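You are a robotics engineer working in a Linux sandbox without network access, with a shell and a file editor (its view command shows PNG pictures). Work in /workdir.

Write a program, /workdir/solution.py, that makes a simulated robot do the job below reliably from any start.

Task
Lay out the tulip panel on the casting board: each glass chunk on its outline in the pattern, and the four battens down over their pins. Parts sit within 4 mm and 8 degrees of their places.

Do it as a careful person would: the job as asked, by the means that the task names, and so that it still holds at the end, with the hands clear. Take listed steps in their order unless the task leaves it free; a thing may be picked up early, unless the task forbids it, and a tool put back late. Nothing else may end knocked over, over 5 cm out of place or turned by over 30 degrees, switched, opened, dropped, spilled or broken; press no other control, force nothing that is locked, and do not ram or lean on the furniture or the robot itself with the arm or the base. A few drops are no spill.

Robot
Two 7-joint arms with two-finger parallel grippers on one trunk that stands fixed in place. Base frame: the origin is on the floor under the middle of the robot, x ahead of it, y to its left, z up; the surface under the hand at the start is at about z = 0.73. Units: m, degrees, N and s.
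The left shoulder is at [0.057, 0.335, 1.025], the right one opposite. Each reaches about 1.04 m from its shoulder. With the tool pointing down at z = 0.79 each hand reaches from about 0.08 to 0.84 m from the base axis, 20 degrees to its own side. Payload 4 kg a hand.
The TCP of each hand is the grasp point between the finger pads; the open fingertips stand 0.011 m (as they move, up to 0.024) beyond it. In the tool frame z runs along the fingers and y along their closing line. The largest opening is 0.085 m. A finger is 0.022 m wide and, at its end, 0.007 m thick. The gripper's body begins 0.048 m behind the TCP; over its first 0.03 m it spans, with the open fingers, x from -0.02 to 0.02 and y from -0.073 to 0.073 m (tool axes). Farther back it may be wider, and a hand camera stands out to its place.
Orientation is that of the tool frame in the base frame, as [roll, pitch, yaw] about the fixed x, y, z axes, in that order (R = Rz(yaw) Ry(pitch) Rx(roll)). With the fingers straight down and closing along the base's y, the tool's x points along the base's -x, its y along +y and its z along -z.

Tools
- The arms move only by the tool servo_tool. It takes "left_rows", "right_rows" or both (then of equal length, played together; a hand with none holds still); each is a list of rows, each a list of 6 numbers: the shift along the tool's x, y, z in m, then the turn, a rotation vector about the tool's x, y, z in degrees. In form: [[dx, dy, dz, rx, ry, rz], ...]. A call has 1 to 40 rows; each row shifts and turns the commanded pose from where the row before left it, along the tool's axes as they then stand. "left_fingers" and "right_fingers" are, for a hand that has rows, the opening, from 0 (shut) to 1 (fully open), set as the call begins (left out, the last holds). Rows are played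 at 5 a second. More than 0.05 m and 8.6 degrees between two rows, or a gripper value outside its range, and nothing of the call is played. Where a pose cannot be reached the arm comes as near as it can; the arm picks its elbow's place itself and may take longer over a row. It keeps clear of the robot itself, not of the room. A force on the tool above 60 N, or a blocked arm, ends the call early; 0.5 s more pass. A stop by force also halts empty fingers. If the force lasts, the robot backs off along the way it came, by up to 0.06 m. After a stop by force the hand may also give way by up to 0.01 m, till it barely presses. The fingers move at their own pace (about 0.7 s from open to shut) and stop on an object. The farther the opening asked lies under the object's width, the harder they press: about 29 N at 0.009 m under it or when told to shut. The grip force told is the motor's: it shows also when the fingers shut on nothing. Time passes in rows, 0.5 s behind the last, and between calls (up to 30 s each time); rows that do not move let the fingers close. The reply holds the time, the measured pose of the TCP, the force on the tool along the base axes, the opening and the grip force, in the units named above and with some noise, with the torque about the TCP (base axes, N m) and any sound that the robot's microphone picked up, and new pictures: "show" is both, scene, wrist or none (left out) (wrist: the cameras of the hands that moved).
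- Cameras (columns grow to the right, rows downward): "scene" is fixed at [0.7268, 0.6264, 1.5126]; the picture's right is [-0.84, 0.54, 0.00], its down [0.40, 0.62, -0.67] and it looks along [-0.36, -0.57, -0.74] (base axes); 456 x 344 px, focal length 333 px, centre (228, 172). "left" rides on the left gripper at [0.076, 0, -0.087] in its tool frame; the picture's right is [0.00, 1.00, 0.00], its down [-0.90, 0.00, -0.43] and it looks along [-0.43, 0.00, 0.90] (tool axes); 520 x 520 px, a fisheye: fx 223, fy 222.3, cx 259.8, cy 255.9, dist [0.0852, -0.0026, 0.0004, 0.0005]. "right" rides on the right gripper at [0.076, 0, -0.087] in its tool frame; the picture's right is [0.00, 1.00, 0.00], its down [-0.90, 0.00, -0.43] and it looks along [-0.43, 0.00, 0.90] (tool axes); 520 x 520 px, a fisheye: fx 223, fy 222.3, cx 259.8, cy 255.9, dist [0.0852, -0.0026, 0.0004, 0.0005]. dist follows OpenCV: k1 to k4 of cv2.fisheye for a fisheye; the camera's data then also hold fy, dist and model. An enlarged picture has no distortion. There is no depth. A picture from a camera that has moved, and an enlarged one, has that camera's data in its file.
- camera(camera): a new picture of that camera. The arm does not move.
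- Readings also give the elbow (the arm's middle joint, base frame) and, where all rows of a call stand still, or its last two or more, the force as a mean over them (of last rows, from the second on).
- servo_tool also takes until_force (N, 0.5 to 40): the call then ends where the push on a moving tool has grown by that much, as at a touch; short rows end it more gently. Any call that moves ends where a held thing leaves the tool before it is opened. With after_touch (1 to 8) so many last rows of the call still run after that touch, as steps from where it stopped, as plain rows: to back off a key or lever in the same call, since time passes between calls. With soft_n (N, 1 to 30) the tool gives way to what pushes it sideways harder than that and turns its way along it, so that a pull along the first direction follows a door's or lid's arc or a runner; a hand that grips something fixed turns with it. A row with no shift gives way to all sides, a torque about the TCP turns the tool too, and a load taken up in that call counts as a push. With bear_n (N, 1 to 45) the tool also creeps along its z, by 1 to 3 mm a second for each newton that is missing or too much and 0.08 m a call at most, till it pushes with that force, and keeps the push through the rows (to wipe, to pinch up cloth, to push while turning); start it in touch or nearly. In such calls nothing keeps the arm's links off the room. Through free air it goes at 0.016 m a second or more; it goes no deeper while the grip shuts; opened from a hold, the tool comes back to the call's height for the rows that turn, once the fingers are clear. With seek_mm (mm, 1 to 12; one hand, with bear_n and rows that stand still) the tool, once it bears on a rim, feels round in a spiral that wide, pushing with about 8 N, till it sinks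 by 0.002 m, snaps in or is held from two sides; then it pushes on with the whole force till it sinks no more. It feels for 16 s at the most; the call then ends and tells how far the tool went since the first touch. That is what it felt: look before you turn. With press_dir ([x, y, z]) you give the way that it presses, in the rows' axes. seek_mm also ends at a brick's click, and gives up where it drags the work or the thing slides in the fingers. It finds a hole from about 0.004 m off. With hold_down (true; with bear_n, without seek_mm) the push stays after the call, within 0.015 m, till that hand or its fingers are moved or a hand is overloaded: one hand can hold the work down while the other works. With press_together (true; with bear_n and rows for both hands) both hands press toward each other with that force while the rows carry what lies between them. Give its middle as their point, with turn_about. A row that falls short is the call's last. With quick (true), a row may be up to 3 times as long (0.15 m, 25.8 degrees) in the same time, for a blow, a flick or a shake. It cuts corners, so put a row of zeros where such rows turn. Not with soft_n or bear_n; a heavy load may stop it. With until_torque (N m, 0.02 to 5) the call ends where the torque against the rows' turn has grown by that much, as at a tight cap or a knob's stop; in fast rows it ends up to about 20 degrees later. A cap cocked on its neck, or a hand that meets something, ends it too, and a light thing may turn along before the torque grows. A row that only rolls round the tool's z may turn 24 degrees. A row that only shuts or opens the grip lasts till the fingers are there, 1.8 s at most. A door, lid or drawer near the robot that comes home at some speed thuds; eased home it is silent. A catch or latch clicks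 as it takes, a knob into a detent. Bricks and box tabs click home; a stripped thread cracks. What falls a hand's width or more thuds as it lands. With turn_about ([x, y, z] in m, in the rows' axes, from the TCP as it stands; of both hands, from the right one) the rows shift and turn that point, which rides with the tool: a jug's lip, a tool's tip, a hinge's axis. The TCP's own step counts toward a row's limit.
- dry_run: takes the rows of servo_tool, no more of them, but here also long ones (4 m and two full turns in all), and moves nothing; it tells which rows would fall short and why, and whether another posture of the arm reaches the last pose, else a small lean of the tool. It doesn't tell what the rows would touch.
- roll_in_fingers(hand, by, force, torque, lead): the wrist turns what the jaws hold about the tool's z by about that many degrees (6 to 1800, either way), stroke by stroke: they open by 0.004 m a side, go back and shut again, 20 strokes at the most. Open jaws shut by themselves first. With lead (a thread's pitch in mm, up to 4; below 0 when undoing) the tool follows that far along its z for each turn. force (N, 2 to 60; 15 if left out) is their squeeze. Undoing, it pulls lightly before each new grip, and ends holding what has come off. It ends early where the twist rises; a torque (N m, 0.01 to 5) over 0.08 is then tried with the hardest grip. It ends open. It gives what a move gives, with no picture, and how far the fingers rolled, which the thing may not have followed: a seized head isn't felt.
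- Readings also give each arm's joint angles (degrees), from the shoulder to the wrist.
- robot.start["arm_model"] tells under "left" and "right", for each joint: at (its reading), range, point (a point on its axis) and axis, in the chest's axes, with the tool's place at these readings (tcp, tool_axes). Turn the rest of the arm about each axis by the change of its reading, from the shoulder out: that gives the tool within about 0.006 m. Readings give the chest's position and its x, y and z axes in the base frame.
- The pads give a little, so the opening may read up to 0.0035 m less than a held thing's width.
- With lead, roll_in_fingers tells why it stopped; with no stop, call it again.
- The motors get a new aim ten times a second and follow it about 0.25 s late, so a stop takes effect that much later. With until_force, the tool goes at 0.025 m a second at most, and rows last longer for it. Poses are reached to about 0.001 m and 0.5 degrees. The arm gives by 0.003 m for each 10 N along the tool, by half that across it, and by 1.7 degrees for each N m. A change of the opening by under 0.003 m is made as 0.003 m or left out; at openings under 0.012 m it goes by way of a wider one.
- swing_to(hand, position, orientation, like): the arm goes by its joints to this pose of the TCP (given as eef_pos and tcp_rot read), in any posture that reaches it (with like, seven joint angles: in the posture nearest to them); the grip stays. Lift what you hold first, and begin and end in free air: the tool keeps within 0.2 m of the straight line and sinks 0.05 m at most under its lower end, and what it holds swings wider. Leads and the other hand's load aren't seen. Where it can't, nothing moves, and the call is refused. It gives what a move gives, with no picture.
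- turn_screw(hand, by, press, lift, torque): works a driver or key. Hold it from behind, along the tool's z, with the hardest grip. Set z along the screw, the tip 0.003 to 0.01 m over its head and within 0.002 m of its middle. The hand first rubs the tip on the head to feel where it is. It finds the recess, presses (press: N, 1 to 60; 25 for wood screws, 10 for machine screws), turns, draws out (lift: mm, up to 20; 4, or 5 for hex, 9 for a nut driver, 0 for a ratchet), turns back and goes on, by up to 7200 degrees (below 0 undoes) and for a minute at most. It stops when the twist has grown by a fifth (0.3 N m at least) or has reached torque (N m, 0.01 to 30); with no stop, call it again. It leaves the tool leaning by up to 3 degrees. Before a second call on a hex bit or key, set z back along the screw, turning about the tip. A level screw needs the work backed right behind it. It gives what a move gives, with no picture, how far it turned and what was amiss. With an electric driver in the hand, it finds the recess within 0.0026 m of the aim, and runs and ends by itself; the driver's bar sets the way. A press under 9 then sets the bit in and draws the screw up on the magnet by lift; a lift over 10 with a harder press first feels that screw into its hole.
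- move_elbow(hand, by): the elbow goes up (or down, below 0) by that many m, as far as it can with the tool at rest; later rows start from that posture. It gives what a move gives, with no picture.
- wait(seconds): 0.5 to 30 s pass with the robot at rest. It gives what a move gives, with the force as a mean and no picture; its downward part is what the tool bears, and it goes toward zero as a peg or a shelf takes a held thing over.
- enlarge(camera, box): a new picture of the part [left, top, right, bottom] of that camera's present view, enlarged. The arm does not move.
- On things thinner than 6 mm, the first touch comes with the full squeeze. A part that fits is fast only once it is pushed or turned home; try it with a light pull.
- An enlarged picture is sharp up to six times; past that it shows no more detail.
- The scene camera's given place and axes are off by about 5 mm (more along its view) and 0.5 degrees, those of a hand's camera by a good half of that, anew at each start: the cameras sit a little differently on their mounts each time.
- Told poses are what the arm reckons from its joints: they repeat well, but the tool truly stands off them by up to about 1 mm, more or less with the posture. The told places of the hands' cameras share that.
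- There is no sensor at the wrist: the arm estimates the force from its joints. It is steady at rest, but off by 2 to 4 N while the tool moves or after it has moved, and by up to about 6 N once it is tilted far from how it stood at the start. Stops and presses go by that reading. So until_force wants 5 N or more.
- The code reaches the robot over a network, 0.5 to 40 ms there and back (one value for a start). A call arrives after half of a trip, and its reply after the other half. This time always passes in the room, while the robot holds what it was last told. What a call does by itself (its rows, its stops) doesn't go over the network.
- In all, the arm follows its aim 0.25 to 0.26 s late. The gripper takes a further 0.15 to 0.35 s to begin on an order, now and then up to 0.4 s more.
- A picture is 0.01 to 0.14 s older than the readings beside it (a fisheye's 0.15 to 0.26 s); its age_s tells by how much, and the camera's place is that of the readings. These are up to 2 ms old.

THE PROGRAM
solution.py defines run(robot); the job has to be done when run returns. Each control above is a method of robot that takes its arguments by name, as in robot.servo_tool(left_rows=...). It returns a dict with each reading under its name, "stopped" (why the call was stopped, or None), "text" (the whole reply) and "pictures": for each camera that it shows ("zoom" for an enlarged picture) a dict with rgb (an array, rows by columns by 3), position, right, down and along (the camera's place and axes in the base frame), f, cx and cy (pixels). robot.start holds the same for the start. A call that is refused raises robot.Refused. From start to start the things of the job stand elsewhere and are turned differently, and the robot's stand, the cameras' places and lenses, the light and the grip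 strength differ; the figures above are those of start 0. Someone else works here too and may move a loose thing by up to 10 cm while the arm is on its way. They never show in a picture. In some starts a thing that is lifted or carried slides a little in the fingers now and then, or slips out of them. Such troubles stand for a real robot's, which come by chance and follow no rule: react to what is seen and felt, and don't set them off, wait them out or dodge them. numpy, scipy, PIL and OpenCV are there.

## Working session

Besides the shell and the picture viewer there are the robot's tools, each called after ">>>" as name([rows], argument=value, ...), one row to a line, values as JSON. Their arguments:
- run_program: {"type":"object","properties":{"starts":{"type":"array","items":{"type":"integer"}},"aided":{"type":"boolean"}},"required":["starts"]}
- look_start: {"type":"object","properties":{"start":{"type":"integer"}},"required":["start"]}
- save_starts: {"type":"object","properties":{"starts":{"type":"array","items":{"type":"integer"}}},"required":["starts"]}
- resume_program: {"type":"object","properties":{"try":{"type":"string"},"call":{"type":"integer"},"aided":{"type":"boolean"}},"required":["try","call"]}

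Start 0 reads:
time: 0.0
left_eef_pos: [0.4125, 0.2025, 1.0793]
left_tcp_rot: [179.9, 0.1, 179.9]
left_ft_force: [0.0, 0.0, 0.0]
left_torque: [0.0, 0.0, 0.0]
left_grip_width: 0.0853
left_gripper_force: 0.0
left_joint angles: [-28.7, 19.3, -66.5, 89.2, 17.9, 83.2, 141.4]
left_elbow: [0.1722, 0.4019, 1.424]
right_eef_pos: [0.534, -0.0998, 1.0114]
right_tcp_rot: [180.0, 0.0, -180.0]
right_ft_force: [0.0, 0.0, 0.0]
right_torque: [0.0, 0.0, 0.0]
right_grip_width: 0.0853
right_gripper_force: 0.1
right_joint angles: [9.7, 34.7, -30.2, 69.4, 16.9, 80.2, 141.9]
right_elbow: [0.2942, -0.2959, 1.373]
chest position: [-0.0, -0.0002, 1.0247]
chest axes: [[1.0, 0.0004, 0.0], [-0.0004, 1.0, 0.0], [0.0, 0.0, 1.0]]
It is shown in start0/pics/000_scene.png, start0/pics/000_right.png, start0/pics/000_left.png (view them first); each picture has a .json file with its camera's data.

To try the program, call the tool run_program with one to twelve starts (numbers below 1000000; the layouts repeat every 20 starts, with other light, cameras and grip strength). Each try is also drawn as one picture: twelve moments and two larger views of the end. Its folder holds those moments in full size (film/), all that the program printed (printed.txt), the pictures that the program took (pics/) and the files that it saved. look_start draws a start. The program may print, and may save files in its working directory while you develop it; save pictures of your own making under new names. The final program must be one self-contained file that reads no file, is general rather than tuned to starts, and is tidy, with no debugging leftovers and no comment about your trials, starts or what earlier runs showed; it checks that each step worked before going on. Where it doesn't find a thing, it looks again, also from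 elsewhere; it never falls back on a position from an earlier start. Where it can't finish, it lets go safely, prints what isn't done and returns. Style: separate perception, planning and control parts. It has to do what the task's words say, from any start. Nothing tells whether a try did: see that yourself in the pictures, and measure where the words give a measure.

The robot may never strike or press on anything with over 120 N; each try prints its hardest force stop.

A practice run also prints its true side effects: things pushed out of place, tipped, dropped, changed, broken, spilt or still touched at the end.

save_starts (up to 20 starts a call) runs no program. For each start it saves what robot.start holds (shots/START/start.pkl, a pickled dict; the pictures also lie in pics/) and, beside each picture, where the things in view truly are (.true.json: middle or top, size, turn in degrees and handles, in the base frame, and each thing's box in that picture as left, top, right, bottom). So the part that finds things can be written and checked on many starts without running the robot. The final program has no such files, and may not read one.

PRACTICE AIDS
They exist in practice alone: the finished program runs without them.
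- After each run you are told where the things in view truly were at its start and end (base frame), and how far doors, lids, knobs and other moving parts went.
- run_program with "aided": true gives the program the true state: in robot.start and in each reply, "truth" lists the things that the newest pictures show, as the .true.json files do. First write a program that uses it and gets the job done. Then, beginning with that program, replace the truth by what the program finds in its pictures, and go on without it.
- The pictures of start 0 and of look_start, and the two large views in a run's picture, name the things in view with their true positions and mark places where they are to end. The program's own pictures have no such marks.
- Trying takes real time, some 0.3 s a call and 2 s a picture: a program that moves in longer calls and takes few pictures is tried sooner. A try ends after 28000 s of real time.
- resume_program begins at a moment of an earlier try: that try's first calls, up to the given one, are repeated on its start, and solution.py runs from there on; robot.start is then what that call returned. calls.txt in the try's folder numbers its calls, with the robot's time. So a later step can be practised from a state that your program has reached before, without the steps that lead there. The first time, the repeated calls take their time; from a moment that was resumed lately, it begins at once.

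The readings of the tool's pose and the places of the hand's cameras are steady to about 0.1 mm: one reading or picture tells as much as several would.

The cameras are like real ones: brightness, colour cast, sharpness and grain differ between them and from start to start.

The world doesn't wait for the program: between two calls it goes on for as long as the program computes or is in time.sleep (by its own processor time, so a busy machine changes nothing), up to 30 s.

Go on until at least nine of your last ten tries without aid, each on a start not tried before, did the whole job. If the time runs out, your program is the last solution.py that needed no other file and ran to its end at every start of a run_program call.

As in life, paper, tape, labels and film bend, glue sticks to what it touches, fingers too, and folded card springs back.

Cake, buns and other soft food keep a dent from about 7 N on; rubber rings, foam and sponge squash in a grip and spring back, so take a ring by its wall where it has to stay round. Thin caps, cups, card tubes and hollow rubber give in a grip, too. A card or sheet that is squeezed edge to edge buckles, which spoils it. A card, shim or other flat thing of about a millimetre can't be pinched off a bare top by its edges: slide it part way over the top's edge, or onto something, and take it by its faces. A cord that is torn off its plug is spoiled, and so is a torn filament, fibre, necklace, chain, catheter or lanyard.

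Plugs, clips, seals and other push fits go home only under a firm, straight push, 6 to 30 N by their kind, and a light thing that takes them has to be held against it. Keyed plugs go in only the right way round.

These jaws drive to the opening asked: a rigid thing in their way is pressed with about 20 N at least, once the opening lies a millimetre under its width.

```bash
cd /workdir && ls -laR . | head -50 && cat start0/pics/*.json; nproc; free -g; python3 -c "import cv2, numpy, scipy; print(cv2.__version__, numpy.__version__, scipy.__version__)"; python3 --version
```

```text
.:
total 16
drwxr-xr-x  4 agent agent 4096 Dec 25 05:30 .
drwxr-xr-x 22 root  root  4096 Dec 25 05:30 ..
drwxr-xr-x  2 agent agent 4096 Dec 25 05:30 pics
drwxr-xr-x  3 agent agent 4096 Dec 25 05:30 start0

./pics:
total 8
drwxr-xr-x 2 agent agent 4096 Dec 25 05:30 .
drwxr-xr-x 4 agent agent 4096 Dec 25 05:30 ..

./start0:
total 12
drwxr-xr-x 3 agent agent 4096 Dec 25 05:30 .
drwxr-xr-x 4 agent agent 4096 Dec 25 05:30 ..
drwxr-xr-x 2 agent agent 4096 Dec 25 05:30 pics

./start0/pics:
total 1048
drwxr-xr-x 2 agent agent   4096 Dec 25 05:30 .
drwxr-xr-x 3 agent agent   4096 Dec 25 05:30 ..
-rw-r--r-- 1 agent agent    271 Jan  1  1970 000_left.json
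-rw-r--r-- 1 agent agent 375232 Jan  1  1970 000_left.png
-rw-r--r-- 1 agent agent    273 Jan  1  1970 000_right.json
-rw-r--r-- 1 agent agent 390650 Jan  1  1970 000_right.png
-rw-r--r-- 1 agent agent    197 Jan  1  1970 000_scene.json
-rw-r--r-- 1 agent agent 279188 Jan  1  1970 000_scene.png
{"position": [0.3352, 0.2022, 1.1657], "right": [0.0008, 1.0, 0.0014], "down": [0.9019, -0.0014, 0.4319], "along": [0.4319, 0.0008, -0.9019], "f": 223.0, "cx": 259.8, "cy": 255.9, "fy": 222.3, "dist": [0.0852, -0.0026, 0.0004, 0.0005], "model": "fisheye", "age_s": 0.227}{"position": [0.4582, -0.0992, 1.0989], "right": [-0.0017, 1.0, -0.0002], "down": [0.9023, 0.0016, 0.4311], "along": [0.4311, 0.0005, -0.9023], "f": 223.0, "cx": 259.8, "cy": 255.9, "fy": 222.3, "dist": [0.0852, -0.0026, 0.0004, 0.0005], "model": "fisheye", "age_s": 0.206}{"position": [0.7268, 0.6264, 1.5126], "right": [-0.8442, 0.5361, 0.0], "down": [0.3966, 0.6245, -0.6728], "along": [-0.3607, -0.568, -0.7398], "f": 333.3, "cx": 228.0, "cy": 172.0, "age_s": 0.059}2
               total        used        free      shared  buff/cache   available
Mem:               3           0           3           0           0           3
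Swap:              0           0           0
4.12.0 2.3.5 1.16.1
Python 3.13.15
```

View /workdir/start0/pics/000_scene.png

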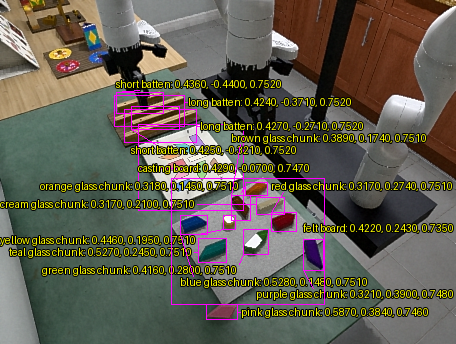

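View /workdir/start0/pics/000_right.png

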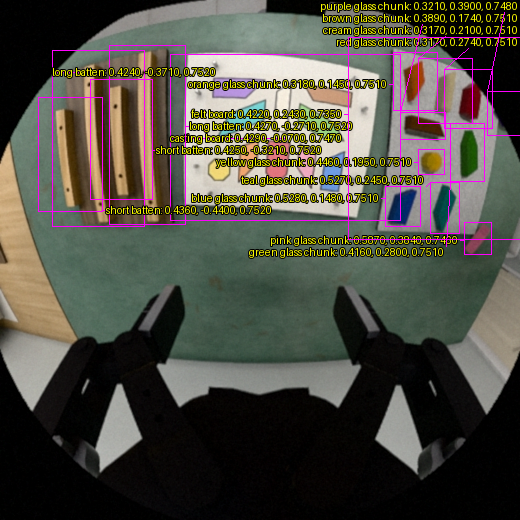

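View /workdir/start0/pics/000_left.png

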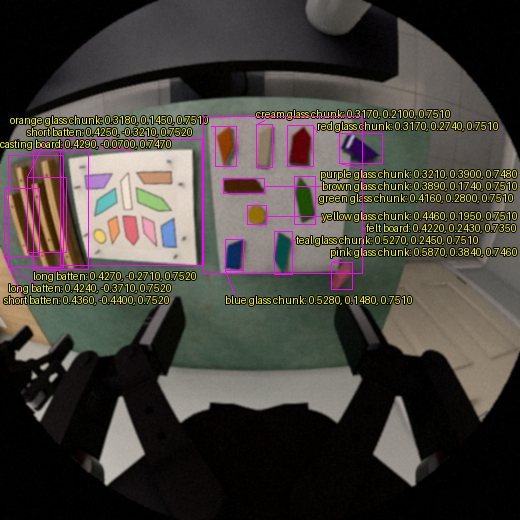

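>>> save_starts(starts=[0,1,2,3,4,5,6,7,8,9,10,11,12,13,14,15,16,17,18,19])

```text
shots/0: start.pkl, pics/000_scene.true.json, pics/000_right.true.json, pics/000_left.true.json
shots/1: start.pkl, pics/000_scene.true.json, pics/000_right.true.json, pics/000_left.true.json
shots/2: start.pkl, pics/000_scene.true.json, pics/000_right.true.json, pics/000_left.true.json
shots/3: start.pkl, pics/000_scene.true.json, pics/000_right.true.json, pics/000_left.true.json
shots/4: start.pkl, pics/000_scene.true.json, pics/000_right.true.json, pics/000_left.true.json
shots/5: start.pkl, pics/000_scene.true.json, pics/000_right.true.json, pics/000_left.true.json
shots/6: start.pkl, pics/000_scene.true.json, pics/000_right.true.json, pics/000_left.true.json
shots/7: start.pkl, pics/000_scene.true.json, pics/000_right.true.json, pics/000_left.true.json
shots/8: start.pkl, pics/000_scene.true.json, pics/000_right.true.json, pics/000_left.true.json
shots/9: start.pkl, pics/000_scene.true.json, pics/000_right.true.json, pics/000_left.true.json
shots/10: start.pkl, pics/000_scene.true.json, pics/000_right.true.json, pics/000_left.true.json
shots/11: start.pkl, pics/000_scene.true.json, pics/000_right.true.json, pics/000_left.true.json
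shots/12: start.pkl, pics/000_scene.true.json, pics/000_right.true.json, pics/000_left.true.json
shots/13: start.pkl, pics/000_scene.true.json, pics/000_right.true.json, pics/000_left.true.json
shots/14: start.pkl, pics/000_scene.true.json, pics/000_right.true.json, pics/000_left.true.json
shots/15: start.pkl, pics/000_scene.true.json, pics/000_right.true.json, pics/000_left.true.json
shots/16: start.pkl, pics/000_scene.true.json, pics/000_right.true.json, pics/000_left.true.json
shots/17: start.pkl, pics/000_scene.true.json, pics/000_right.true.json, pics/000_left.true.json
shots/18: start.pkl, pics/000_scene.true.json, pics/000_right.true.json, pics/000_left.true.json
shots/19: start.pkl, pics/000_scene.true.json, pics/000_right.true.json, pics/000_left.true.json
```

```bash
cd /workdir && ls -R shots/0; cat shots/0/pics/000_left.true.json; echo; python3 -c "
import pickle
d=pickle.load(open('shots/0/start.pkl','rb'))
for k,v in d.items():
    if k=='pictures':
        for c,p in v.items(): print(c,{a:(b if a!='rgb' else b.shape) for a,b in p.items()})
    else: print(k,repr(v))
"
```

```text
shots/0:
pics
start.pkl

shots/0/pics:
000_left.json
000_left.png
000_left.true.json
000_right.json
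000_right.png
000_right.true.json
000_scene.json
000_scene.png
000_scene.true.json
{"time_s": 0.0, "things": [{"name": "casting board", "centre": [0.429, -0.07, 0.747], "size": [0.288, 0.236, 0.034], "yaw": -94.0, "tilt": 0, "foot_top_z": [0.73, 0.764], "box": [60, 139, 202, 265]}, {"name": "long batten", "centre": [0.427, -0.271, 0.752], "size": [0.264, 0.02, 0.024], "yaw": 178.0, "tilt": 0, "foot_top_z": [0.74, 0.764], "box": [33, 150, 88, 269]}, {"name": "long batten", "centre": [0.424, -0.371, 0.752], "size": [0.264, 0.02, 0.024], "yaw": 178.0, "tilt": 0, "foot_top_z": [0.74, 0.764], "box": [8, 155, 63, 267]}, {"name": "short batten", "centre": [0.425, -0.321, 0.752], "size": [0.172, 0.02, 0.024], "yaw": 178.0, "tilt": 0, "foot_top_z": [0.74, 0.764], "box": [27, 177, 66, 252]}, {"name": "short batten", "centre": [0.436, -0.44, 0.752], "size": [0.172, 0.02, 0.024], "yaw": -3.0, "tilt": 0, "foot_top_z": [0.74, 0.764], "box": [4, 188, 39, 256]}, {"name": "red glass chunk", "centre": [0.317, 0.274, 0.751], "size": [0.032, 0.066, 0.022], "yaw": 83.0, "tilt": 0, "foot_top_z": [0.74, 0.762], "box": [287, 125, 313, 166]}, {"name": "pink glass chunk", "centre": [0.587, 0.384, 0.746], "size": [0.026, 0.066, 0.022], "yaw": -127.0, "tilt": 30, "foot_top_z": [0.73, 0.762], "box": [331, 262, 352, 289]}, {"name": "orange glass chunk", "centre": [0.318, 0.145, 0.751], "size": [0.026, 0.066, 0.022], "yaw": -79.0, "tilt": 0, "foot_top_z": [0.74, 0.762], "box": [215, 126, 236, 166]}, {"name": "cream glass chunk", "centre": [0.317, 0.21, 0.751], "size": [0.02, 0.075, 0.022], "yaw": -96.0, "tilt": 0, "foot_top_z": [0.74, 0.762], "box": [256, 124, 272, 167]}, {"name": "green glass chunk", "centre": [0.416, 0.28, 0.751], "size": [0.073, 0.048, 0.022], "yaw": 37.0, "tilt": 0, "foot_top_z":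 [0.74, 0.762], "box": [294, 176, 315, 224]}, {"name": "teal glass chunk", "centre": [0.527, 0.245, 0.751], "size": [0.067, 0.06, 0.022], "yaw": -34.0, "tilt": 0, "foot_top_z": [0.74, 0.762], "box": [274, 231, 292, 274]}, {"name": "yellow glass chunk", "centre": [0.446, 0.195, 0.751], "size": [0.032, 0.032, 0.022], "yaw": -83.0, "tilt": 0, "foot_top_z": [0.74, 0.762], "box": [247, 205, 266, 224]}, {"name": "blue glass chunk", "centre": [0.528, 0.148, 0.751], "size": [0.03, 0.064, 0.022], "yaw": -98.0, "tilt": 0, "foot_top_z": [0.74, 0.762], "box": [225, 239, 243, 270]}, {"name": "brown glass chunk", "centre": [0.389, 0.174, 0.751], "size": [0.074, 0.023, 0.022], "yaw": 90.0, "tilt": 0, "foot_top_z": [0.74, 0.762], "box": [223, 178, 264, 193]}, {"name": "purple glass chunk", "centre": [0.321, 0.39, 0.748], "size": [0.074, 0.029, 0.022], "yaw": -116.0, "tilt": 11, "foot_top_z": [0.73, 0.766], "box": [339, 133, 382, 163]}, {"name": "felt board", "centre": [0.422, 0.243, 0.735], "size": [0.262, 0.315, 0.01], "yaw": -89.0, "tilt": 0, "foot_top_z": [0.73, 0.74], "box": [203, 116, 362, 273]}]}
stopped None
text 'time: 0.0\nleft_eef_pos: [0.4125, 0.2025, 1.0793]\nleft_tcp_rot: [179.9, 0.1, 179.9]\nleft_ft_force: [0.0, 0.0, 0.0]\nleft_torque: [0.0, 0.0, 0.0]\nleft_grip_width: 0.0853\nleft_gripper_force: 0.0\nleft_joint angles: [-28.7, 19.3, -66.5, 89.2, 17.9, 83.2, 141.4]\nleft_elbow: [0.1722, 0.4019, 1.424]\nright_eef_pos: [0.534, -0.0998, 1.0114]\nright_tcp_rot: [180.0, 0.0, -180.0]\nright_ft_force: [0.0, 0.0, 0.0]\nright_torque: [0.0, 0.0, 0.0]\nright_grip_width: 0.0853\nright_gripper_force: 0.1\nright_joint angles: [9.7, 34.7, -30.2, 69.4, 16.9, 80.2, 141.9]\nright_elbow: [0.2942, -0.2959, 1.373]\nchest position: [-0.0, -0.0002, 1.0247]\nchest axes: [[1.0, 0.0004, 0.0], [-0.0004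, 1.0, 0.0], [0.0, 0.0, 1.0]]'
time 0.0
left_eef_pos [0.4125, 0.2025, 1.0793]
left_tcp_rot [179.9, 0.1, 179.9]
left_ft_force [0.0, 0.0, 0.0]
left_torque [0.0, 0.0, 0.0]
left_grip_width 0.0853
left_gripper_force 0.0
left_joint angles [-28.7, 19.3, -66.5, 89.2, 17.9, 83.2, 141.4]
left_elbow [0.1722, 0.4019, 1.424]
right_eef_pos [0.534, -0.0998, 1.0114]
right_tcp_rot [180.0, 0.0, -180.0]
right_ft_force [0.0, 0.0, 0.0]
right_torque [0.0, 0.0, 0.0]
right_grip_width 0.0853
right_gripper_force 0.1
right_joint angles [9.7, 34.7, -30.2, 69.4, 16.9, 80.2, 141.9]
right_elbow [0.2942, -0.2959, 1.373]
chest position [-0.0, -0.0002, 1.0247]
chest axes [[1.0, 0.0004, 0.0], [-0.0004, 1.0, 0.0], [0.0, 0.0, 1.0]]
scene {'position': array([0.7268, 0.6264, 1.5126]), 'right': array([-0.8442,  0.5361,  0.    ]), 'down': array([ 0.3966,  0.6245, -0.6728]), 'along': array([-0.3607, -0.568 , -0.7398]), 'f': 333.3, 'cx': 228.0, 'cy': 172.0, 'age_s': 0.059, 'rgb': (344, 456, 3)}
right {'position': array([ 0.4582, -0.0992,  1.0989]), 'right': array([-1.7e-03,  1.0e+00, -2.0e-04]), 'down': array([0.9023, 0.0016, 0.4311]), 'along': array([ 4.311e-01,  5.000e-04, -9.023e-01]), 'f': 223.0, 'cx': 259.8, 'cy': 255.9, 'fy': 222.3, 'dist': array([ 0.0852, -0.0026,  0.0004,  0.0005]), 'model': 'fisheye', 'age_s': 0.206, 'rgb': (520, 520, 3)}
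left {'position': array([0.3352, 0.2022, 1.1657]), 'right': array([8.0e-04, 1.0e+00, 1.4e-03]), 'down': array([ 0.9019, -0.0014,  0.4319]), 'along': array([ 4.319e-01,  8.000e-04, -9.019e-01]), 'f': 223.0, 'cx': 259.8, 'cy': 255.9, 'fy': 222.3, 'dist': array([ 0.0852, -0.0026,  0.0004,  0.0005]), 'model': 'fisheye', 'age_s': 0.227, 'rgb': (520, 520, 3)}
arm_model {'left': {'at': [-28.74, 19.28, -66.54, 89.17, 17.87, 83.24, 141.39], 'range': [[-175.0, 175.0], [-126.0, 126.0], [-175.0, 175.0], [2.0, 145.0], [-175.0, 175.0], [-117.0, 117.0], [-175.0, 175.0]], 'point': [[0.06, 0.33, -0.1284], [0.0574, 0.3347, 0.0], [0.1153, 0.3737, 0.1986], [0.1725, 0.4022, 0.3991], [0.3304, 0.2679, 0.3765], [0.4124, 0.2019, 0.364], [0.4124, 0.2021, 0.1965]], 'axis': [[0.0, 0.0, -1.0], [-0.4808, 0.8768, 0.0], [0.2895, 0.1588, 0.9439], [0.5677, 0.7655, -0.3029], [0.7747, -0.6212, -0.1178], [0.6257, 0.78, 0.0019], [0.0011, 0.0016, -1.0]], 'slides': [False, False, False, False, False, False, False], 'tcp': [0.4126, 0.2023, 0.0545], 'tool_axes': [[-1.0, 0.0021, -0.0011], [0.0021, 1.0, 0.0016], [0.0011, 0.0016, -1.0]]}, 'right': {'at': [9.65, 34.66, -30.17, 69.38, 16.85, 80.2, 141.86], 'range': [[-175.0, 175.0], [-126.0, 126.0], [-175.0, 175.0], [2.0, 145.0], [-175.0, 175.0], [-117.0, 117.0], [-175.0, 175.0]], 'point': [[0.06, -0.33, -0.1284], [0.0609, -0.3353, 0.0], [0.1799, -0.3215, 0.1731], [0.2943, -0.2965, 0.3479], [0.4523, -0.1646, 0.3142], [0.5342, -0.1, 0.2962], [0.5341, -0.0998, 0.1287]], 'axis': [[0.0, 0.0, 1.0], [-0.1676, 0.9859, 0.0], [-0.5606, -0.0953, -0.8226], [-0.5525, 0.783, 0.2858], [-0.7747, -0.6089, 0.1705], [-0.6179, 0.7863, 0.0001], [0.0002, 0.0, 1.0]], 'slides': [False, False, False, False, False, False, False], 'tcp': [0.5341, -0.0998, -0.0133], 'tool_axes': [[-1.0, -0.0004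, 0.0002], [-0.0004, 1.0, 0.0], [-0.0002, 0.0, -1.0]]}}
```

```bash
cd /workdir && mkdir -p dev view && cat > dev/mont.py <<'E'
import pickle,numpy as np,cv2,json
for cam in ['scene','left','right']:
    ims=[]
    for s in range(20):
        d=pickle.load(open(f'shots/{s}/start.pkl','rb'))
        im=d['pictures'][cam]['rgb'].copy()
        if cam!='scene': im=im[:344]
        cv2.putText(im,str(s),(5,25),0,0.9,(255,255,0),2)
        ims.append(im)
    for k in range(2):
        a=ims[k*10:k*10+10]+[np.zeros_like(ims[0])]*2
        M=np.vstack([np.hstack(a[i*3:i*3+3]) for i in range(4)])
        cv2.imwrite(f'view/m_{cam}_{k}.png',M[...,::-1])
for s in range(20):
    T={}
    d=pickle.load(open(f'shots/{s}/start.pkl','rb'))
    print('== start',s,d['left_eef_pos'],d['left_tcp_rot'],d['right_eef_pos'],d['right_tcp_rot'],d['chest position'])
    for cam in ['scene','left','right']:
        for t in json.load(open(f'shots/{s}/pics/000_{cam}.true.json'))['things']:
            T[(t['name'],tuple(t['centre']))]=t
    for k,t in sorted(T.items()):
        print('  ',t['name'].replace(' glass chunk',''),t['centre'],t['yaw'],t['tilt'] or '', t['size'] if 'board' in t['name'] else '')
E
python3 dev/mont.py
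```

```text
== start 0 [0.4125, 0.2025, 1.0793] [179.9, 0.1, 179.9] [0.534, -0.0998, 1.0114] [180.0, 0.0, -180.0] [-0.0, -0.0002, 1.0247]
   blue [0.528, 0.148, 0.751] -98.0  
   brown [0.389, 0.174, 0.751] 90.0  
   casting board [0.429, -0.07, 0.747] -94.0  [0.288, 0.236, 0.034]
   cream [0.317, 0.21, 0.751] -96.0  
   felt board [0.422, 0.243, 0.735] -89.0  [0.262, 0.315, 0.01]
   green [0.416, 0.28, 0.751] 37.0  
   long batten [0.424, -0.371, 0.752] 178.0  
   long batten [0.427, -0.271, 0.752] 178.0  
   orange [0.318, 0.145, 0.751] -79.0  
   pink [0.587, 0.384, 0.746] -127.0 30 
   purple [0.321, 0.39, 0.748] -116.0 11 
   red [0.317, 0.274, 0.751] 83.0  
   short batten [0.425, -0.321, 0.752] 178.0  
   short batten [0.436, -0.44, 0.752] -3.0  
   teal [0.527, 0.245, 0.751] -34.0  
   yellow [0.446, 0.195, 0.751] -83.0  
== start 1 [0.4681, 0.4178, 1.0256] [180.0, 0.1, -180.0] [0.3754, -0.0278, 1.0042] [180.0, 0.0, -179.9] [0.0001, 0.0001, 1.0247]
   blue [0.588, 0.199, 0.751] -99.0  
   brown [0.483, 0.199, 0.751] -174.0  
   casting board [0.491, -0.003, 0.747] -89.0  [0.288, 0.236, 0.034]
   cream [0.439, 0.25, 0.751] 91.0  
   felt board [0.483, 0.295, 0.735] -90.0  [0.262, 0.315, 0.01]
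   green [0.468, 0.393, 0.751] 72.0  
   long batten [0.488, -0.212, 0.752] -178.0  
   long batten [0.492, -0.312, 0.752] -178.0  
   orange [0.378, 0.199, 0.751] -80.0  
   pink [0.579, 0.382, 0.751] 120.0  
   purple [0.378, 0.392, 0.751] 5.0  
   red [0.378, 0.328, 0.751] 82.0  
   short batten [0.397, -0.266, 0.752] 11.0  
   short batten [0.487, -0.38, 0.752] -164.0  
   teal [0.569, 0.273, 0.751] -165.0  
   yellow [0.483, 0.295, 0.751] -78.0  
== start 2 [0.4868, 0.2419, 1.0463] [-180.0, 0.0, 180.0] [0.4522, -0.0851, 1.0408] [-180.0, 0.1, -180.0] [0.0001, -0.0001, 1.0248]
   blue [0.554, 0.146, 0.751] -163.0  
   brown [0.464, 0.155, 0.751] -173.0  
   casting board [0.494, -0.063, 0.747] -84.0  [0.288, 0.236, 0.034]
   cream [0.357, 0.217, 0.751] -96.0  
   felt board [0.462, 0.251, 0.735] -89.0  [0.262, 0.315, 0.01]
   green [0.445, 0.345, 0.751] -82.0  
   long batten [0.514, -0.271, 0.752] -179.0  
   long batten [0.516, -0.371, 0.752] -179.0  
   orange [0.376, 0.148, 0.751] 111.0  
   pink [0.59, 0.385, 0.751] 75.0  
   purple [0.361, 0.381, 0.751] -79.0  
   red [0.356, 0.282, 0.751] 83.0  
   short batten [0.515, -0.321, 0.752] -179.0  
   short batten [0.539, -0.456, 0.75] -162.0 13 
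   teal [0.556, 0.272, 0.751] 132.0  
   yellow [0.47, 0.206, 0.751] 178.0  
== start 3 [0.4849, 0.4077, 1.0615] [-180.0, 0.0, -179.9] [0.3765, 0.0048, 0.9968] [-180.0, 0.0, -180.0] [-0.0, 0.0, 1.0247]
   blue [0.488, 0.249, 0.751] -99.0  
   brown [0.402, 0.273, 0.751] -121.0  
   casting board [0.408, 0.029, 0.747] -177.0  [0.288, 0.236, 0.034]
   cream [0.278, 0.313, 0.751] -97.0  
   felt board [0.383, 0.345, 0.735] -90.0  [0.262, 0.315, 0.01]
   green [0.374, 0.438, 0.751] 17.0  
   long batten [0.407, -0.269, 0.752] 171.0  
   long batten [0.423, -0.171, 0.752] 171.0  
   orange [0.287, 0.253, 0.751] 125.0  
   pink [0.475, 0.511, 0.743] 173.0 90 
   purple [0.281, 0.474, 0.751] -55.0  
   red [0.278, 0.378, 0.751] 82.0  
   short batten [0.399, -0.319, 0.752] 171.0  
   short batten [0.415, -0.22, 0.752] 171.0  
   teal [0.488, 0.345, 0.751] -35.0  
   yellow [0.398, 0.354, 0.751] 17.0  
== start 4 [0.4821, 0.2514, 1.005] [180.0, 0.0, -179.9] [0.4393, -0.1363, 1.0657] [180.0, 0.0, -180.0] [-0.0001, 0.0001, 1.0246]
   blue [0.588, 0.099, 0.751] -99.0  
   brown [0.471, 0.117, 0.751] 43.0  
   casting board [0.451, -0.12, 0.747] -95.0  [0.288, 0.236, 0.034]
   cream [0.378, 0.163, 0.751] -97.0  
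   felt board [0.483, 0.195, 0.735] -90.0  [0.262, 0.315, 0.01]
   green [0.541, 0.322, 0.751] -48.0  
   long batten [0.487, -0.318, 0.752] -179.0  
   long batten [0.503, -0.444, 0.752] -180.0  
   orange [0.377, 0.078, 0.751] 104.0  
   pink [0.651, 0.285, 0.749] -141.0 15 
   purple [0.326, 0.315, 0.751] 47.0  
   red [0.378, 0.228, 0.751] 82.0  
   short batten [0.442, -0.522, 0.74] 10.0 90 
   short batten [0.489, -0.368, 0.752] -179.0  
   teal [0.566, 0.176, 0.751] 178.0  
   yellow [0.483, 0.195, 0.751] -78.0  
== start 5 [0.4913, 0.2324, 1.0431] [180.0, 0.0, -179.9] [0.5194, -0.1598, 0.9912] [180.0, 0.0, -179.9] [-0.0002, 0.0001, 1.0248]
   blue [0.538, 0.149, 0.751] -99.0  
   brown [0.433, 0.149, 0.751] -174.0  
   casting board [0.425, -0.089, 0.747] -172.0  [0.288, 0.236, 0.034]
   cream [0.36, 0.204, 0.751] -81.0  
   felt board [0.433, 0.245, 0.735] -90.0  [0.262, 0.315, 0.01]
   green [0.388, 0.336, 0.751] 178.0  
   long batten [0.433, -0.37, 0.752] -180.0  
   long batten [0.433, -0.27, 0.752] -180.0  
   orange [0.399, 0.089, 0.741] -92.0  
   pink [0.548, 0.371, 0.751] -109.0  
   purple [0.303, 0.399, 0.744] 174.0 90 
   red [0.33, 0.264, 0.751] -61.0  
   short batten [0.433, -0.32, 0.752] -180.0  
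   short batten [0.506, -0.458, 0.749] 16.0 13 
   teal [0.51, 0.229, 0.751] -28.0  
   yellow [0.433, 0.245, 0.751] -78.0  
== start 6 [0.5062, 0.3177, 1.0303] [180.0, 0.1, -180.0] [0.4536, -0.0769, 1.0316] [180.0, 0.0, 180.0] [0.0001, -0.0001, 1.025]
   blue [0.602, 0.177, 0.751] 73.0  
   brown [0.483, 0.198, 0.751] -174.0  
   casting board [0.49, -0.017, 0.747] -91.0  [0.288, 0.236, 0.034]
   cream [0.416, 0.249, 0.751] -86.0  
   felt board [0.483, 0.295, 0.735] -90.0  [0.262, 0.315, 0.01]
   green [0.473, 0.403, 0.751] 35.0  
   long batten [0.49, -0.209, 0.752] -180.0  
   long batten [0.52, -0.318, 0.752] -3.0  
   orange [0.378, 0.198, 0.751] -80.0  
   pink [0.575, 0.415, 0.751] -173.0  
   purple [0.342, 0.444, 0.746] -28.0 18 
   red [0.378, 0.327, 0.751] 82.0  
   short batten [0.442, -0.412, 0.742] 179.0  
   short batten [0.49, -0.259, 0.752] -180.0  
   teal [0.575, 0.263, 0.751] -89.0  
   yellow [0.494, 0.271, 0.751] 139.0  
== start 7 [0.5233, 0.1473, 0.9809] [180.0, 0.1, 180.0] [0.4869, -0.2416, 1.0166] [-180.0, 0.1, -180.0] [-0.0001, -0.0, 1.0247]
   blue [0.627, 0.032, 0.751] -45.0  
   brown [0.533, 0.049, 0.751] -174.0  
   casting board [0.535, -0.162, 0.747] -91.0  [0.288, 0.236, 0.034]
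   cream [0.537, 0.175, 0.751] 88.0  
   felt board [0.533, 0.145, 0.735] -90.0  [0.262, 0.315, 0.01]
   green [0.547, 0.263, 0.751] -24.0  
   long batten [0.583, -0.461, 0.752] 180.0  
   long batten [0.584, -0.361, 0.752] 180.0  
   orange [0.445, 0.031, 0.751] 15.0  
   pink [0.643, 0.262, 0.751] 34.0  
   purple [0.364, 0.257, 0.748] -68.0 16 
   red [0.43, 0.123, 0.751] -122.0  
   short batten [0.583, -0.511, 0.752] 180.0  
   short batten [0.583, -0.411, 0.752] 180.0  
   teal [0.645, 0.164, 0.751] 60.0  
   yellow [0.537, 0.117, 0.751] 83.0  
== start 8 [0.4511, 0.3034, 1.0583] [-180.0, 0.1, -179.9] [0.5308, -0.1168, 0.9891] [-180.0, 0.1, 180.0] [0.0001, -0.0, 1.025]
   blue [0.642, 0.152, 0.751] -96.0  
   brown [0.567, 0.125, 0.751] 61.0  
   casting board [0.521, -0.079, 0.747] 11.0  [0.288, 0.236, 0.034]
   cream [0.429, 0.206, 0.751] -94.0  
   felt board [0.532, 0.243, 0.735] -87.0  [0.262, 0.315, 0.01]
   green [0.524, 0.369, 0.751] -110.0  
   long batten [0.517, -0.371, 0.752] 178.0  
   long batten [0.521, -0.271, 0.752] 178.0  
   orange [0.437, 0.124, 0.751] 86.0  
   pink [0.666, 0.35, 0.751] 46.0  
   purple [0.373, 0.381, 0.746] 1.0 23 
   red [0.412, 0.277, 0.751] 58.0  
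   short batten [0.509, -0.471, 0.74] 176.0 90 
   short batten [0.519, -0.321, 0.752] 178.0  
   teal [0.637, 0.249, 0.751] -32.0  
   yellow [0.502, 0.213, 0.751] 173.0  
== start 9 [0.5602, 0.3868, 0.9988] [180.0, 0.0, 180.0] [0.534, -0.1029, 1.0087] [-180.0, 0.0, 179.9] [-0.0001, -0.0001, 1.025]
   blue [0.51, 0.156, 0.751] 177.0  
   brown [0.412, 0.176, 0.751] -92.0  
   casting board [0.449, -0.067, 0.747] -92.0  [0.288, 0.236, 0.034]
   cream [0.437, 0.279, 0.751] 94.0  
   felt board [0.436, 0.25, 0.735] -88.0  [0.262, 0.315, 0.01]
   green [0.492, 0.354, 0.751] 35.0  
   long batten [0.39, -0.26, 0.752] 4.0  
   long batten [0.488, -0.366, 0.752] -4.0  
   orange [0.335, 0.15, 0.751] -78.0  
   pink [0.604, 0.377, 0.748] -92.0 12 
   purple [0.314, 0.357, 0.751] -19.0  
   red [0.31, 0.277, 0.751] 121.0  
   short batten [0.408, -0.419, 0.752] 180.0  
   short batten [0.409, -0.319, 0.752] 180.0  
   teal [0.541, 0.255, 0.751] -33.0  
   yellow [0.457, 0.224, 0.751] 79.0  
== start 10 [0.4404, 0.1326, 1.0815] [-180.0, 0.0, -179.9] [0.4712, -0.2715, 1.0707] [179.8, 0.0, -180.0] [-0.0, -0.0001, 1.0248]
   blue [0.527, 0.049, 0.751] -98.0  
   brown [0.422, 0.047, 0.751] -173.0  
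   casting board [0.447, -0.169, 0.747] 12.0  [0.288, 0.236, 0.034]
   cream [0.316, 0.11, 0.751] -96.0  
   felt board [0.42, 0.144, 0.735] -89.0  [0.262, 0.315, 0.01]
   green [0.483, 0.288, 0.749] 156.0 12 
   long batten [0.447, -0.374, 0.752] 177.0  
   long batten [0.471, -0.483, 0.752] -179.0  
   orange [0.317, 0.046, 0.751] -79.0  
   pink [0.587, 0.279, 0.746] -34.0 34 
   purple [0.287, 0.291, 0.747] -69.0 13 
   red [0.315, 0.175, 0.751] 83.0  
   short batten [0.444, -0.424, 0.752] 177.0  
   short batten [0.501, -0.567, 0.749] -166.0 12 
   teal [0.525, 0.146, 0.751] -34.0  
   yellow [0.439, 0.145, 0.751] -146.0  
== start 11 [0.4507, 0.3045, 1.0744] [180.0, 0.1, 180.0] [0.3754, -0.0259, 1.079] [-180.0, 0.0, -180.0] [-0.0, -0.0001, 1.0247]
   blue [0.486, 0.202, 0.751] -97.0  
   brown [0.37, 0.205, 0.751] -27.0  
   casting board [0.356, -0.017, 0.747] 95.0  [0.288, 0.236, 0.034]
   cream [0.273, 0.259, 0.751] -95.0  
   felt board [0.377, 0.295, 0.735] -88.0  [0.262, 0.315, 0.01]
   green [0.373, 0.391, 0.751] -156.0  
   long batten [0.374, -0.224, 0.752] -176.0  
   long batten [0.381, -0.324, 0.752] -176.0  
   orange [0.276, 0.194, 0.751] -78.0  
   pink [0.464, 0.401, 0.751] -114.0  
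   purple [0.269, 0.388, 0.751] 7.0  
   red [0.271, 0.323, 0.751] 84.0  
   short batten [0.378, -0.274, 0.752] -176.0  
   short batten [0.442, -0.412, 0.749] 166.0 11 
   teal [0.482, 0.299, 0.751] -33.0  
   yellow [0.353, 0.314, 0.751] -138.0  
== start 12 [0.55, 0.3001, 0.9932] [179.9, 0.0, 179.9] [0.4403, -0.133, 1.0811] [-180.0, 0.1, 179.9] [0.0003, -0.0002, 1.0249]
   blue [0.52, 0.147, 0.751] -101.0  
   brown [0.415, 0.151, 0.751] -176.0  
   casting board [0.434, -0.071, 0.747] -164.0  [0.288, 0.236, 0.034]
   cream [0.313, 0.219, 0.751] -99.0  
   felt board [0.419, 0.247, 0.735] -92.0  [0.262, 0.315, 0.01]
   green [0.428, 0.362, 0.751] 179.0  
   long batten [0.429, -0.269, 0.752] -179.0  
   long batten [0.431, -0.369, 0.752] -179.0  
   orange [0.325, 0.148, 0.751] 13.0  
   pink [0.514, 0.354, 0.751] 119.0  
   purple [0.316, 0.387, 0.751] -55.0  
   red [0.315, 0.283, 0.751] 80.0  
   short batten [0.43, -0.319, 0.752] -179.0  
   short batten [0.505, -0.473, 0.74] -171.0 90 
   teal [0.5, 0.234, 0.751] 36.0  
   yellow [0.419, 0.247, 0.751] -80.0  
== start 13 [0.483, 0.2478, 1.0337] [179.9, 0.0, 180.0] [0.4354, -0.1479, 1.0674] [180.0, 0.1, 180.0] [0.0001, 0.0, 1.0246]
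   blue [0.554, 0.045, 0.741] 102.0  
   brown [0.533, 0.099, 0.751] -174.0  
   casting board [0.554, -0.124, 0.747] 8.0  [0.288, 0.236, 0.034]
   cream [0.46, 0.154, 0.751] -91.0  
   felt board [0.533, 0.195, 0.735] -90.0  [0.262, 0.315, 0.01]
   green [0.575, 0.321, 0.751] -8.0  
   long batten [0.538, -0.409, 0.752] 178.0  
   long batten [0.541, -0.309, 0.752] 178.0  
   orange [0.412, 0.094, 0.751] 177.0  
   pink [0.697, 0.3, 0.749] 125.0 22 
   purple [0.363, 0.292, 0.746] 77.0 23 
   red [0.452, 0.224, 0.751] -2.0  
   short batten [0.539, -0.359, 0.752] 178.0  
   short batten [0.616, -0.51, 0.74] -171.0 90 
   teal [0.638, 0.195, 0.751] -35.0  
   yellow [0.522, 0.203, 0.751] 83.0  
== start 14 [0.4905, 0.2343, 1.0049] [-180.0, 0.0, -179.9] [0.5229, -0.1487, 1.0147] [-180.0, -0.1, -179.8] [-0.0, 0.0001, 1.0249]
   blue [0.517, 0.089, 0.751] 151.0  
   brown [0.43, 0.094, 0.751] -176.0  
   casting board [0.438, -0.11, 0.747] -90.0  [0.288, 0.236, 0.034]
   cream [0.328, 0.163, 0.751] -99.0  
   felt board [0.435, 0.191, 0.735] -92.0  [0.262, 0.315, 0.01]
   green [0.439, 0.288, 0.751] -160.0  
   long batten [0.437, -0.424, 0.752] 172.0  
   long batten [0.531, -0.319, 0.752] -179.0  
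   orange [0.326, 0.099, 0.751] -82.0  
   pink [0.526, 0.328, 0.749] -27.0 14 
   purple [0.334, 0.292, 0.751] 3.0  
   red [0.331, 0.228, 0.751] 80.0  
   short batten [0.431, -0.473, 0.752] 172.0  
   short batten [0.444, -0.374, 0.752] 172.0  
   teal [0.525, 0.173, 0.751] -88.0  
   yellow [0.449, 0.144, 0.751] -111.0  
== start 15 [0.4963, 0.2217, 0.9864] [-180.0, 0.0, -180.0] [0.5137, -0.1772, 1.0065] [180.0, 0.0, 180.0] [-0.0, 0.0002, 1.0248]
   blue [0.588, 0.149, 0.751] -99.0  
   brown [0.472, 0.077, 0.741] 162.0 90 
   casting board [0.476, -0.096, 0.747] 174.0  [0.288, 0.236, 0.034]
   cream [0.378, 0.213, 0.751] -97.0  
   felt board [0.483, 0.245, 0.735] -90.0  [0.262, 0.315, 0.01]
   green [0.483, 0.342, 0.751] -158.0  
   long batten [0.483, -0.37, 0.752] -180.0  
   long batten [0.483, -0.27, 0.752] -180.0  
   orange [0.378, 0.148, 0.751] -80.0  
   pink [0.608, 0.385, 0.748] -132.0 21 
   purple [0.378, 0.342, 0.751] 5.0  
   red [0.378, 0.278, 0.751] 82.0  
   short batten [0.483, -0.32, 0.752] -180.0  
   short batten [0.503, -0.453, 0.75] -8.0 22 
   teal [0.587, 0.284, 0.751] 110.0  
   yellow [0.491, 0.207, 0.751] -148.0  
== start 16 [0.488, 0.2387, 1.0439] [-180.0, 0.0, 179.9] [0.4492, -0.0984, 1.0603] [180.0, 0.0, 180.0] [0.0002, -0.0, 1.0248]
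   blue [0.581, 0.154, 0.751] -99.0  
   brown [0.5, 0.166, 0.751] 93.0  
   casting board [0.474, -0.055, 0.747] -86.0  [0.288, 0.236, 0.034]
   cream [0.371, 0.219, 0.751] -97.0  
   felt board [0.476, 0.25, 0.735] -90.0  [0.262, 0.315, 0.01]
   green [0.489, 0.34, 0.751] 71.0  
   long batten [0.455, -0.266, 0.752] -179.0  
   long batten [0.456, -0.366, 0.752] -179.0  
   orange [0.371, 0.154, 0.751] -80.0  
   pink [0.634, 0.317, 0.751] -91.0  
   purple [0.392, 0.355, 0.751] -144.0  
   red [0.371, 0.283, 0.751] 82.0  
   short batten [0.446, -0.439, 0.752] -17.0  
   short batten [0.455, -0.316, 0.752] -179.0  
   teal [0.572, 0.226, 0.751] -162.0  
   yellow [0.454, 0.202, 0.751] 7.0  
== start 17 [0.504, 0.2021, 0.9828] [180.0, 0.0, -179.9] [0.4868, -0.2412, 1.0645] [-180.0, 0.0, 180.0] [0.0001, 0.0002, 1.025]
   blue [0.538, 0.049, 0.751] -99.0  
   brown [0.433, 0.049, 0.751] -174.0  
   casting board [0.426, -0.169, 0.747] -91.0  [0.288, 0.236, 0.034]
   cream [0.338, 0.108, 0.751] -96.0  
   felt board [0.433, 0.145, 0.735] -90.0  [0.262, 0.315, 0.01]
   green [0.433, 0.242, 0.751] -158.0  
   long batten [0.482, -0.471, 0.752] -180.0  
   long batten [0.482, -0.371, 0.752] -180.0  
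   orange [0.316, 0.035, 0.751] -23.0  
   pink [0.552, 0.259, 0.751] 133.0  
   purple [0.312, 0.281, 0.75] 44.0 15 
   red [0.328, 0.178, 0.751] 82.0  
   short batten [0.395, -0.411, 0.752] 0.0  
   short batten [0.483, -0.561, 0.75] 31.0 9 
   teal [0.538, 0.145, 0.751] -35.0  
   yellow [0.424, 0.163, 0.751] 21.0  
== start 18 [0.4597, 0.2906, 1.0513] [-180.0, 0.0, -179.9] [0.5305, -0.1165, 0.991] [-180.0, 0.0, -179.9] [0.0, 0.0001, 1.0249]
   blue [0.582, 0.153, 0.751] -98.0  
   brown [0.477, 0.151, 0.751] -173.0  
   casting board [0.456, -0.059, 0.747] -163.0  [0.288, 0.236, 0.034]
   cream [0.37, 0.214, 0.751] -96.0  
   felt board [0.475, 0.247, 0.735] -89.0  [0.262, 0.315, 0.01]
   green [0.469, 0.37, 0.751] 89.0  
   long batten [0.481, -0.356, 0.752] 179.0  
   long batten [0.482, -0.256, 0.752] 179.0  
   orange [0.372, 0.149, 0.751] -79.0  
   pink [0.622, 0.345, 0.751] 21.0  
   purple [0.316, 0.394, 0.746] -135.0 26 
   red [0.369, 0.278, 0.751] 83.0  
   short batten [0.437, -0.425, 0.752] 23.0  
   short batten [0.482, -0.306, 0.752] 179.0  
   teal [0.58, 0.25, 0.751] -34.0  
   yellow [0.467, 0.218, 0.751] 27.0  
== start 19 [0.4829, 0.2491, 1.0727] [180.0, 0.1, -179.9] [0.5109, -0.1851, 1.0495] [180.0, 0.0, -180.0] [-0.0001, -0.0001, 1.0247]
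   blue [0.575, 0.151, 0.751] -98.0  
   brown [0.434, 0.141, 0.751] -107.0  
   casting board [0.494, -0.054, 0.747] 4.0  [0.288, 0.236, 0.034]
   cream [0.363, 0.211, 0.751] -96.0  
   felt board [0.468, 0.245, 0.735] -89.0  [0.262, 0.315, 0.01]
   green [0.473, 0.366, 0.751] -59.0  
   long batten [0.408, -0.222, 0.742] 176.0  
   long batten [0.469, -0.372, 0.752] -177.0  
   orange [0.365, 0.147, 0.751] -79.0  
   pink [0.615, 0.353, 0.751] -165.0  
   purple [0.343, 0.363, 0.751] 178.0  
   red [0.362, 0.276, 0.751] 83.0  
   short batten [0.446, -0.321, 0.752] 6.0  
   short batten [0.536, -0.409, 0.752] 2.0  
   teal [0.556, 0.23, 0.751] 3.0  
   yellow [0.486, 0.252, 0.751] 135.0  
```

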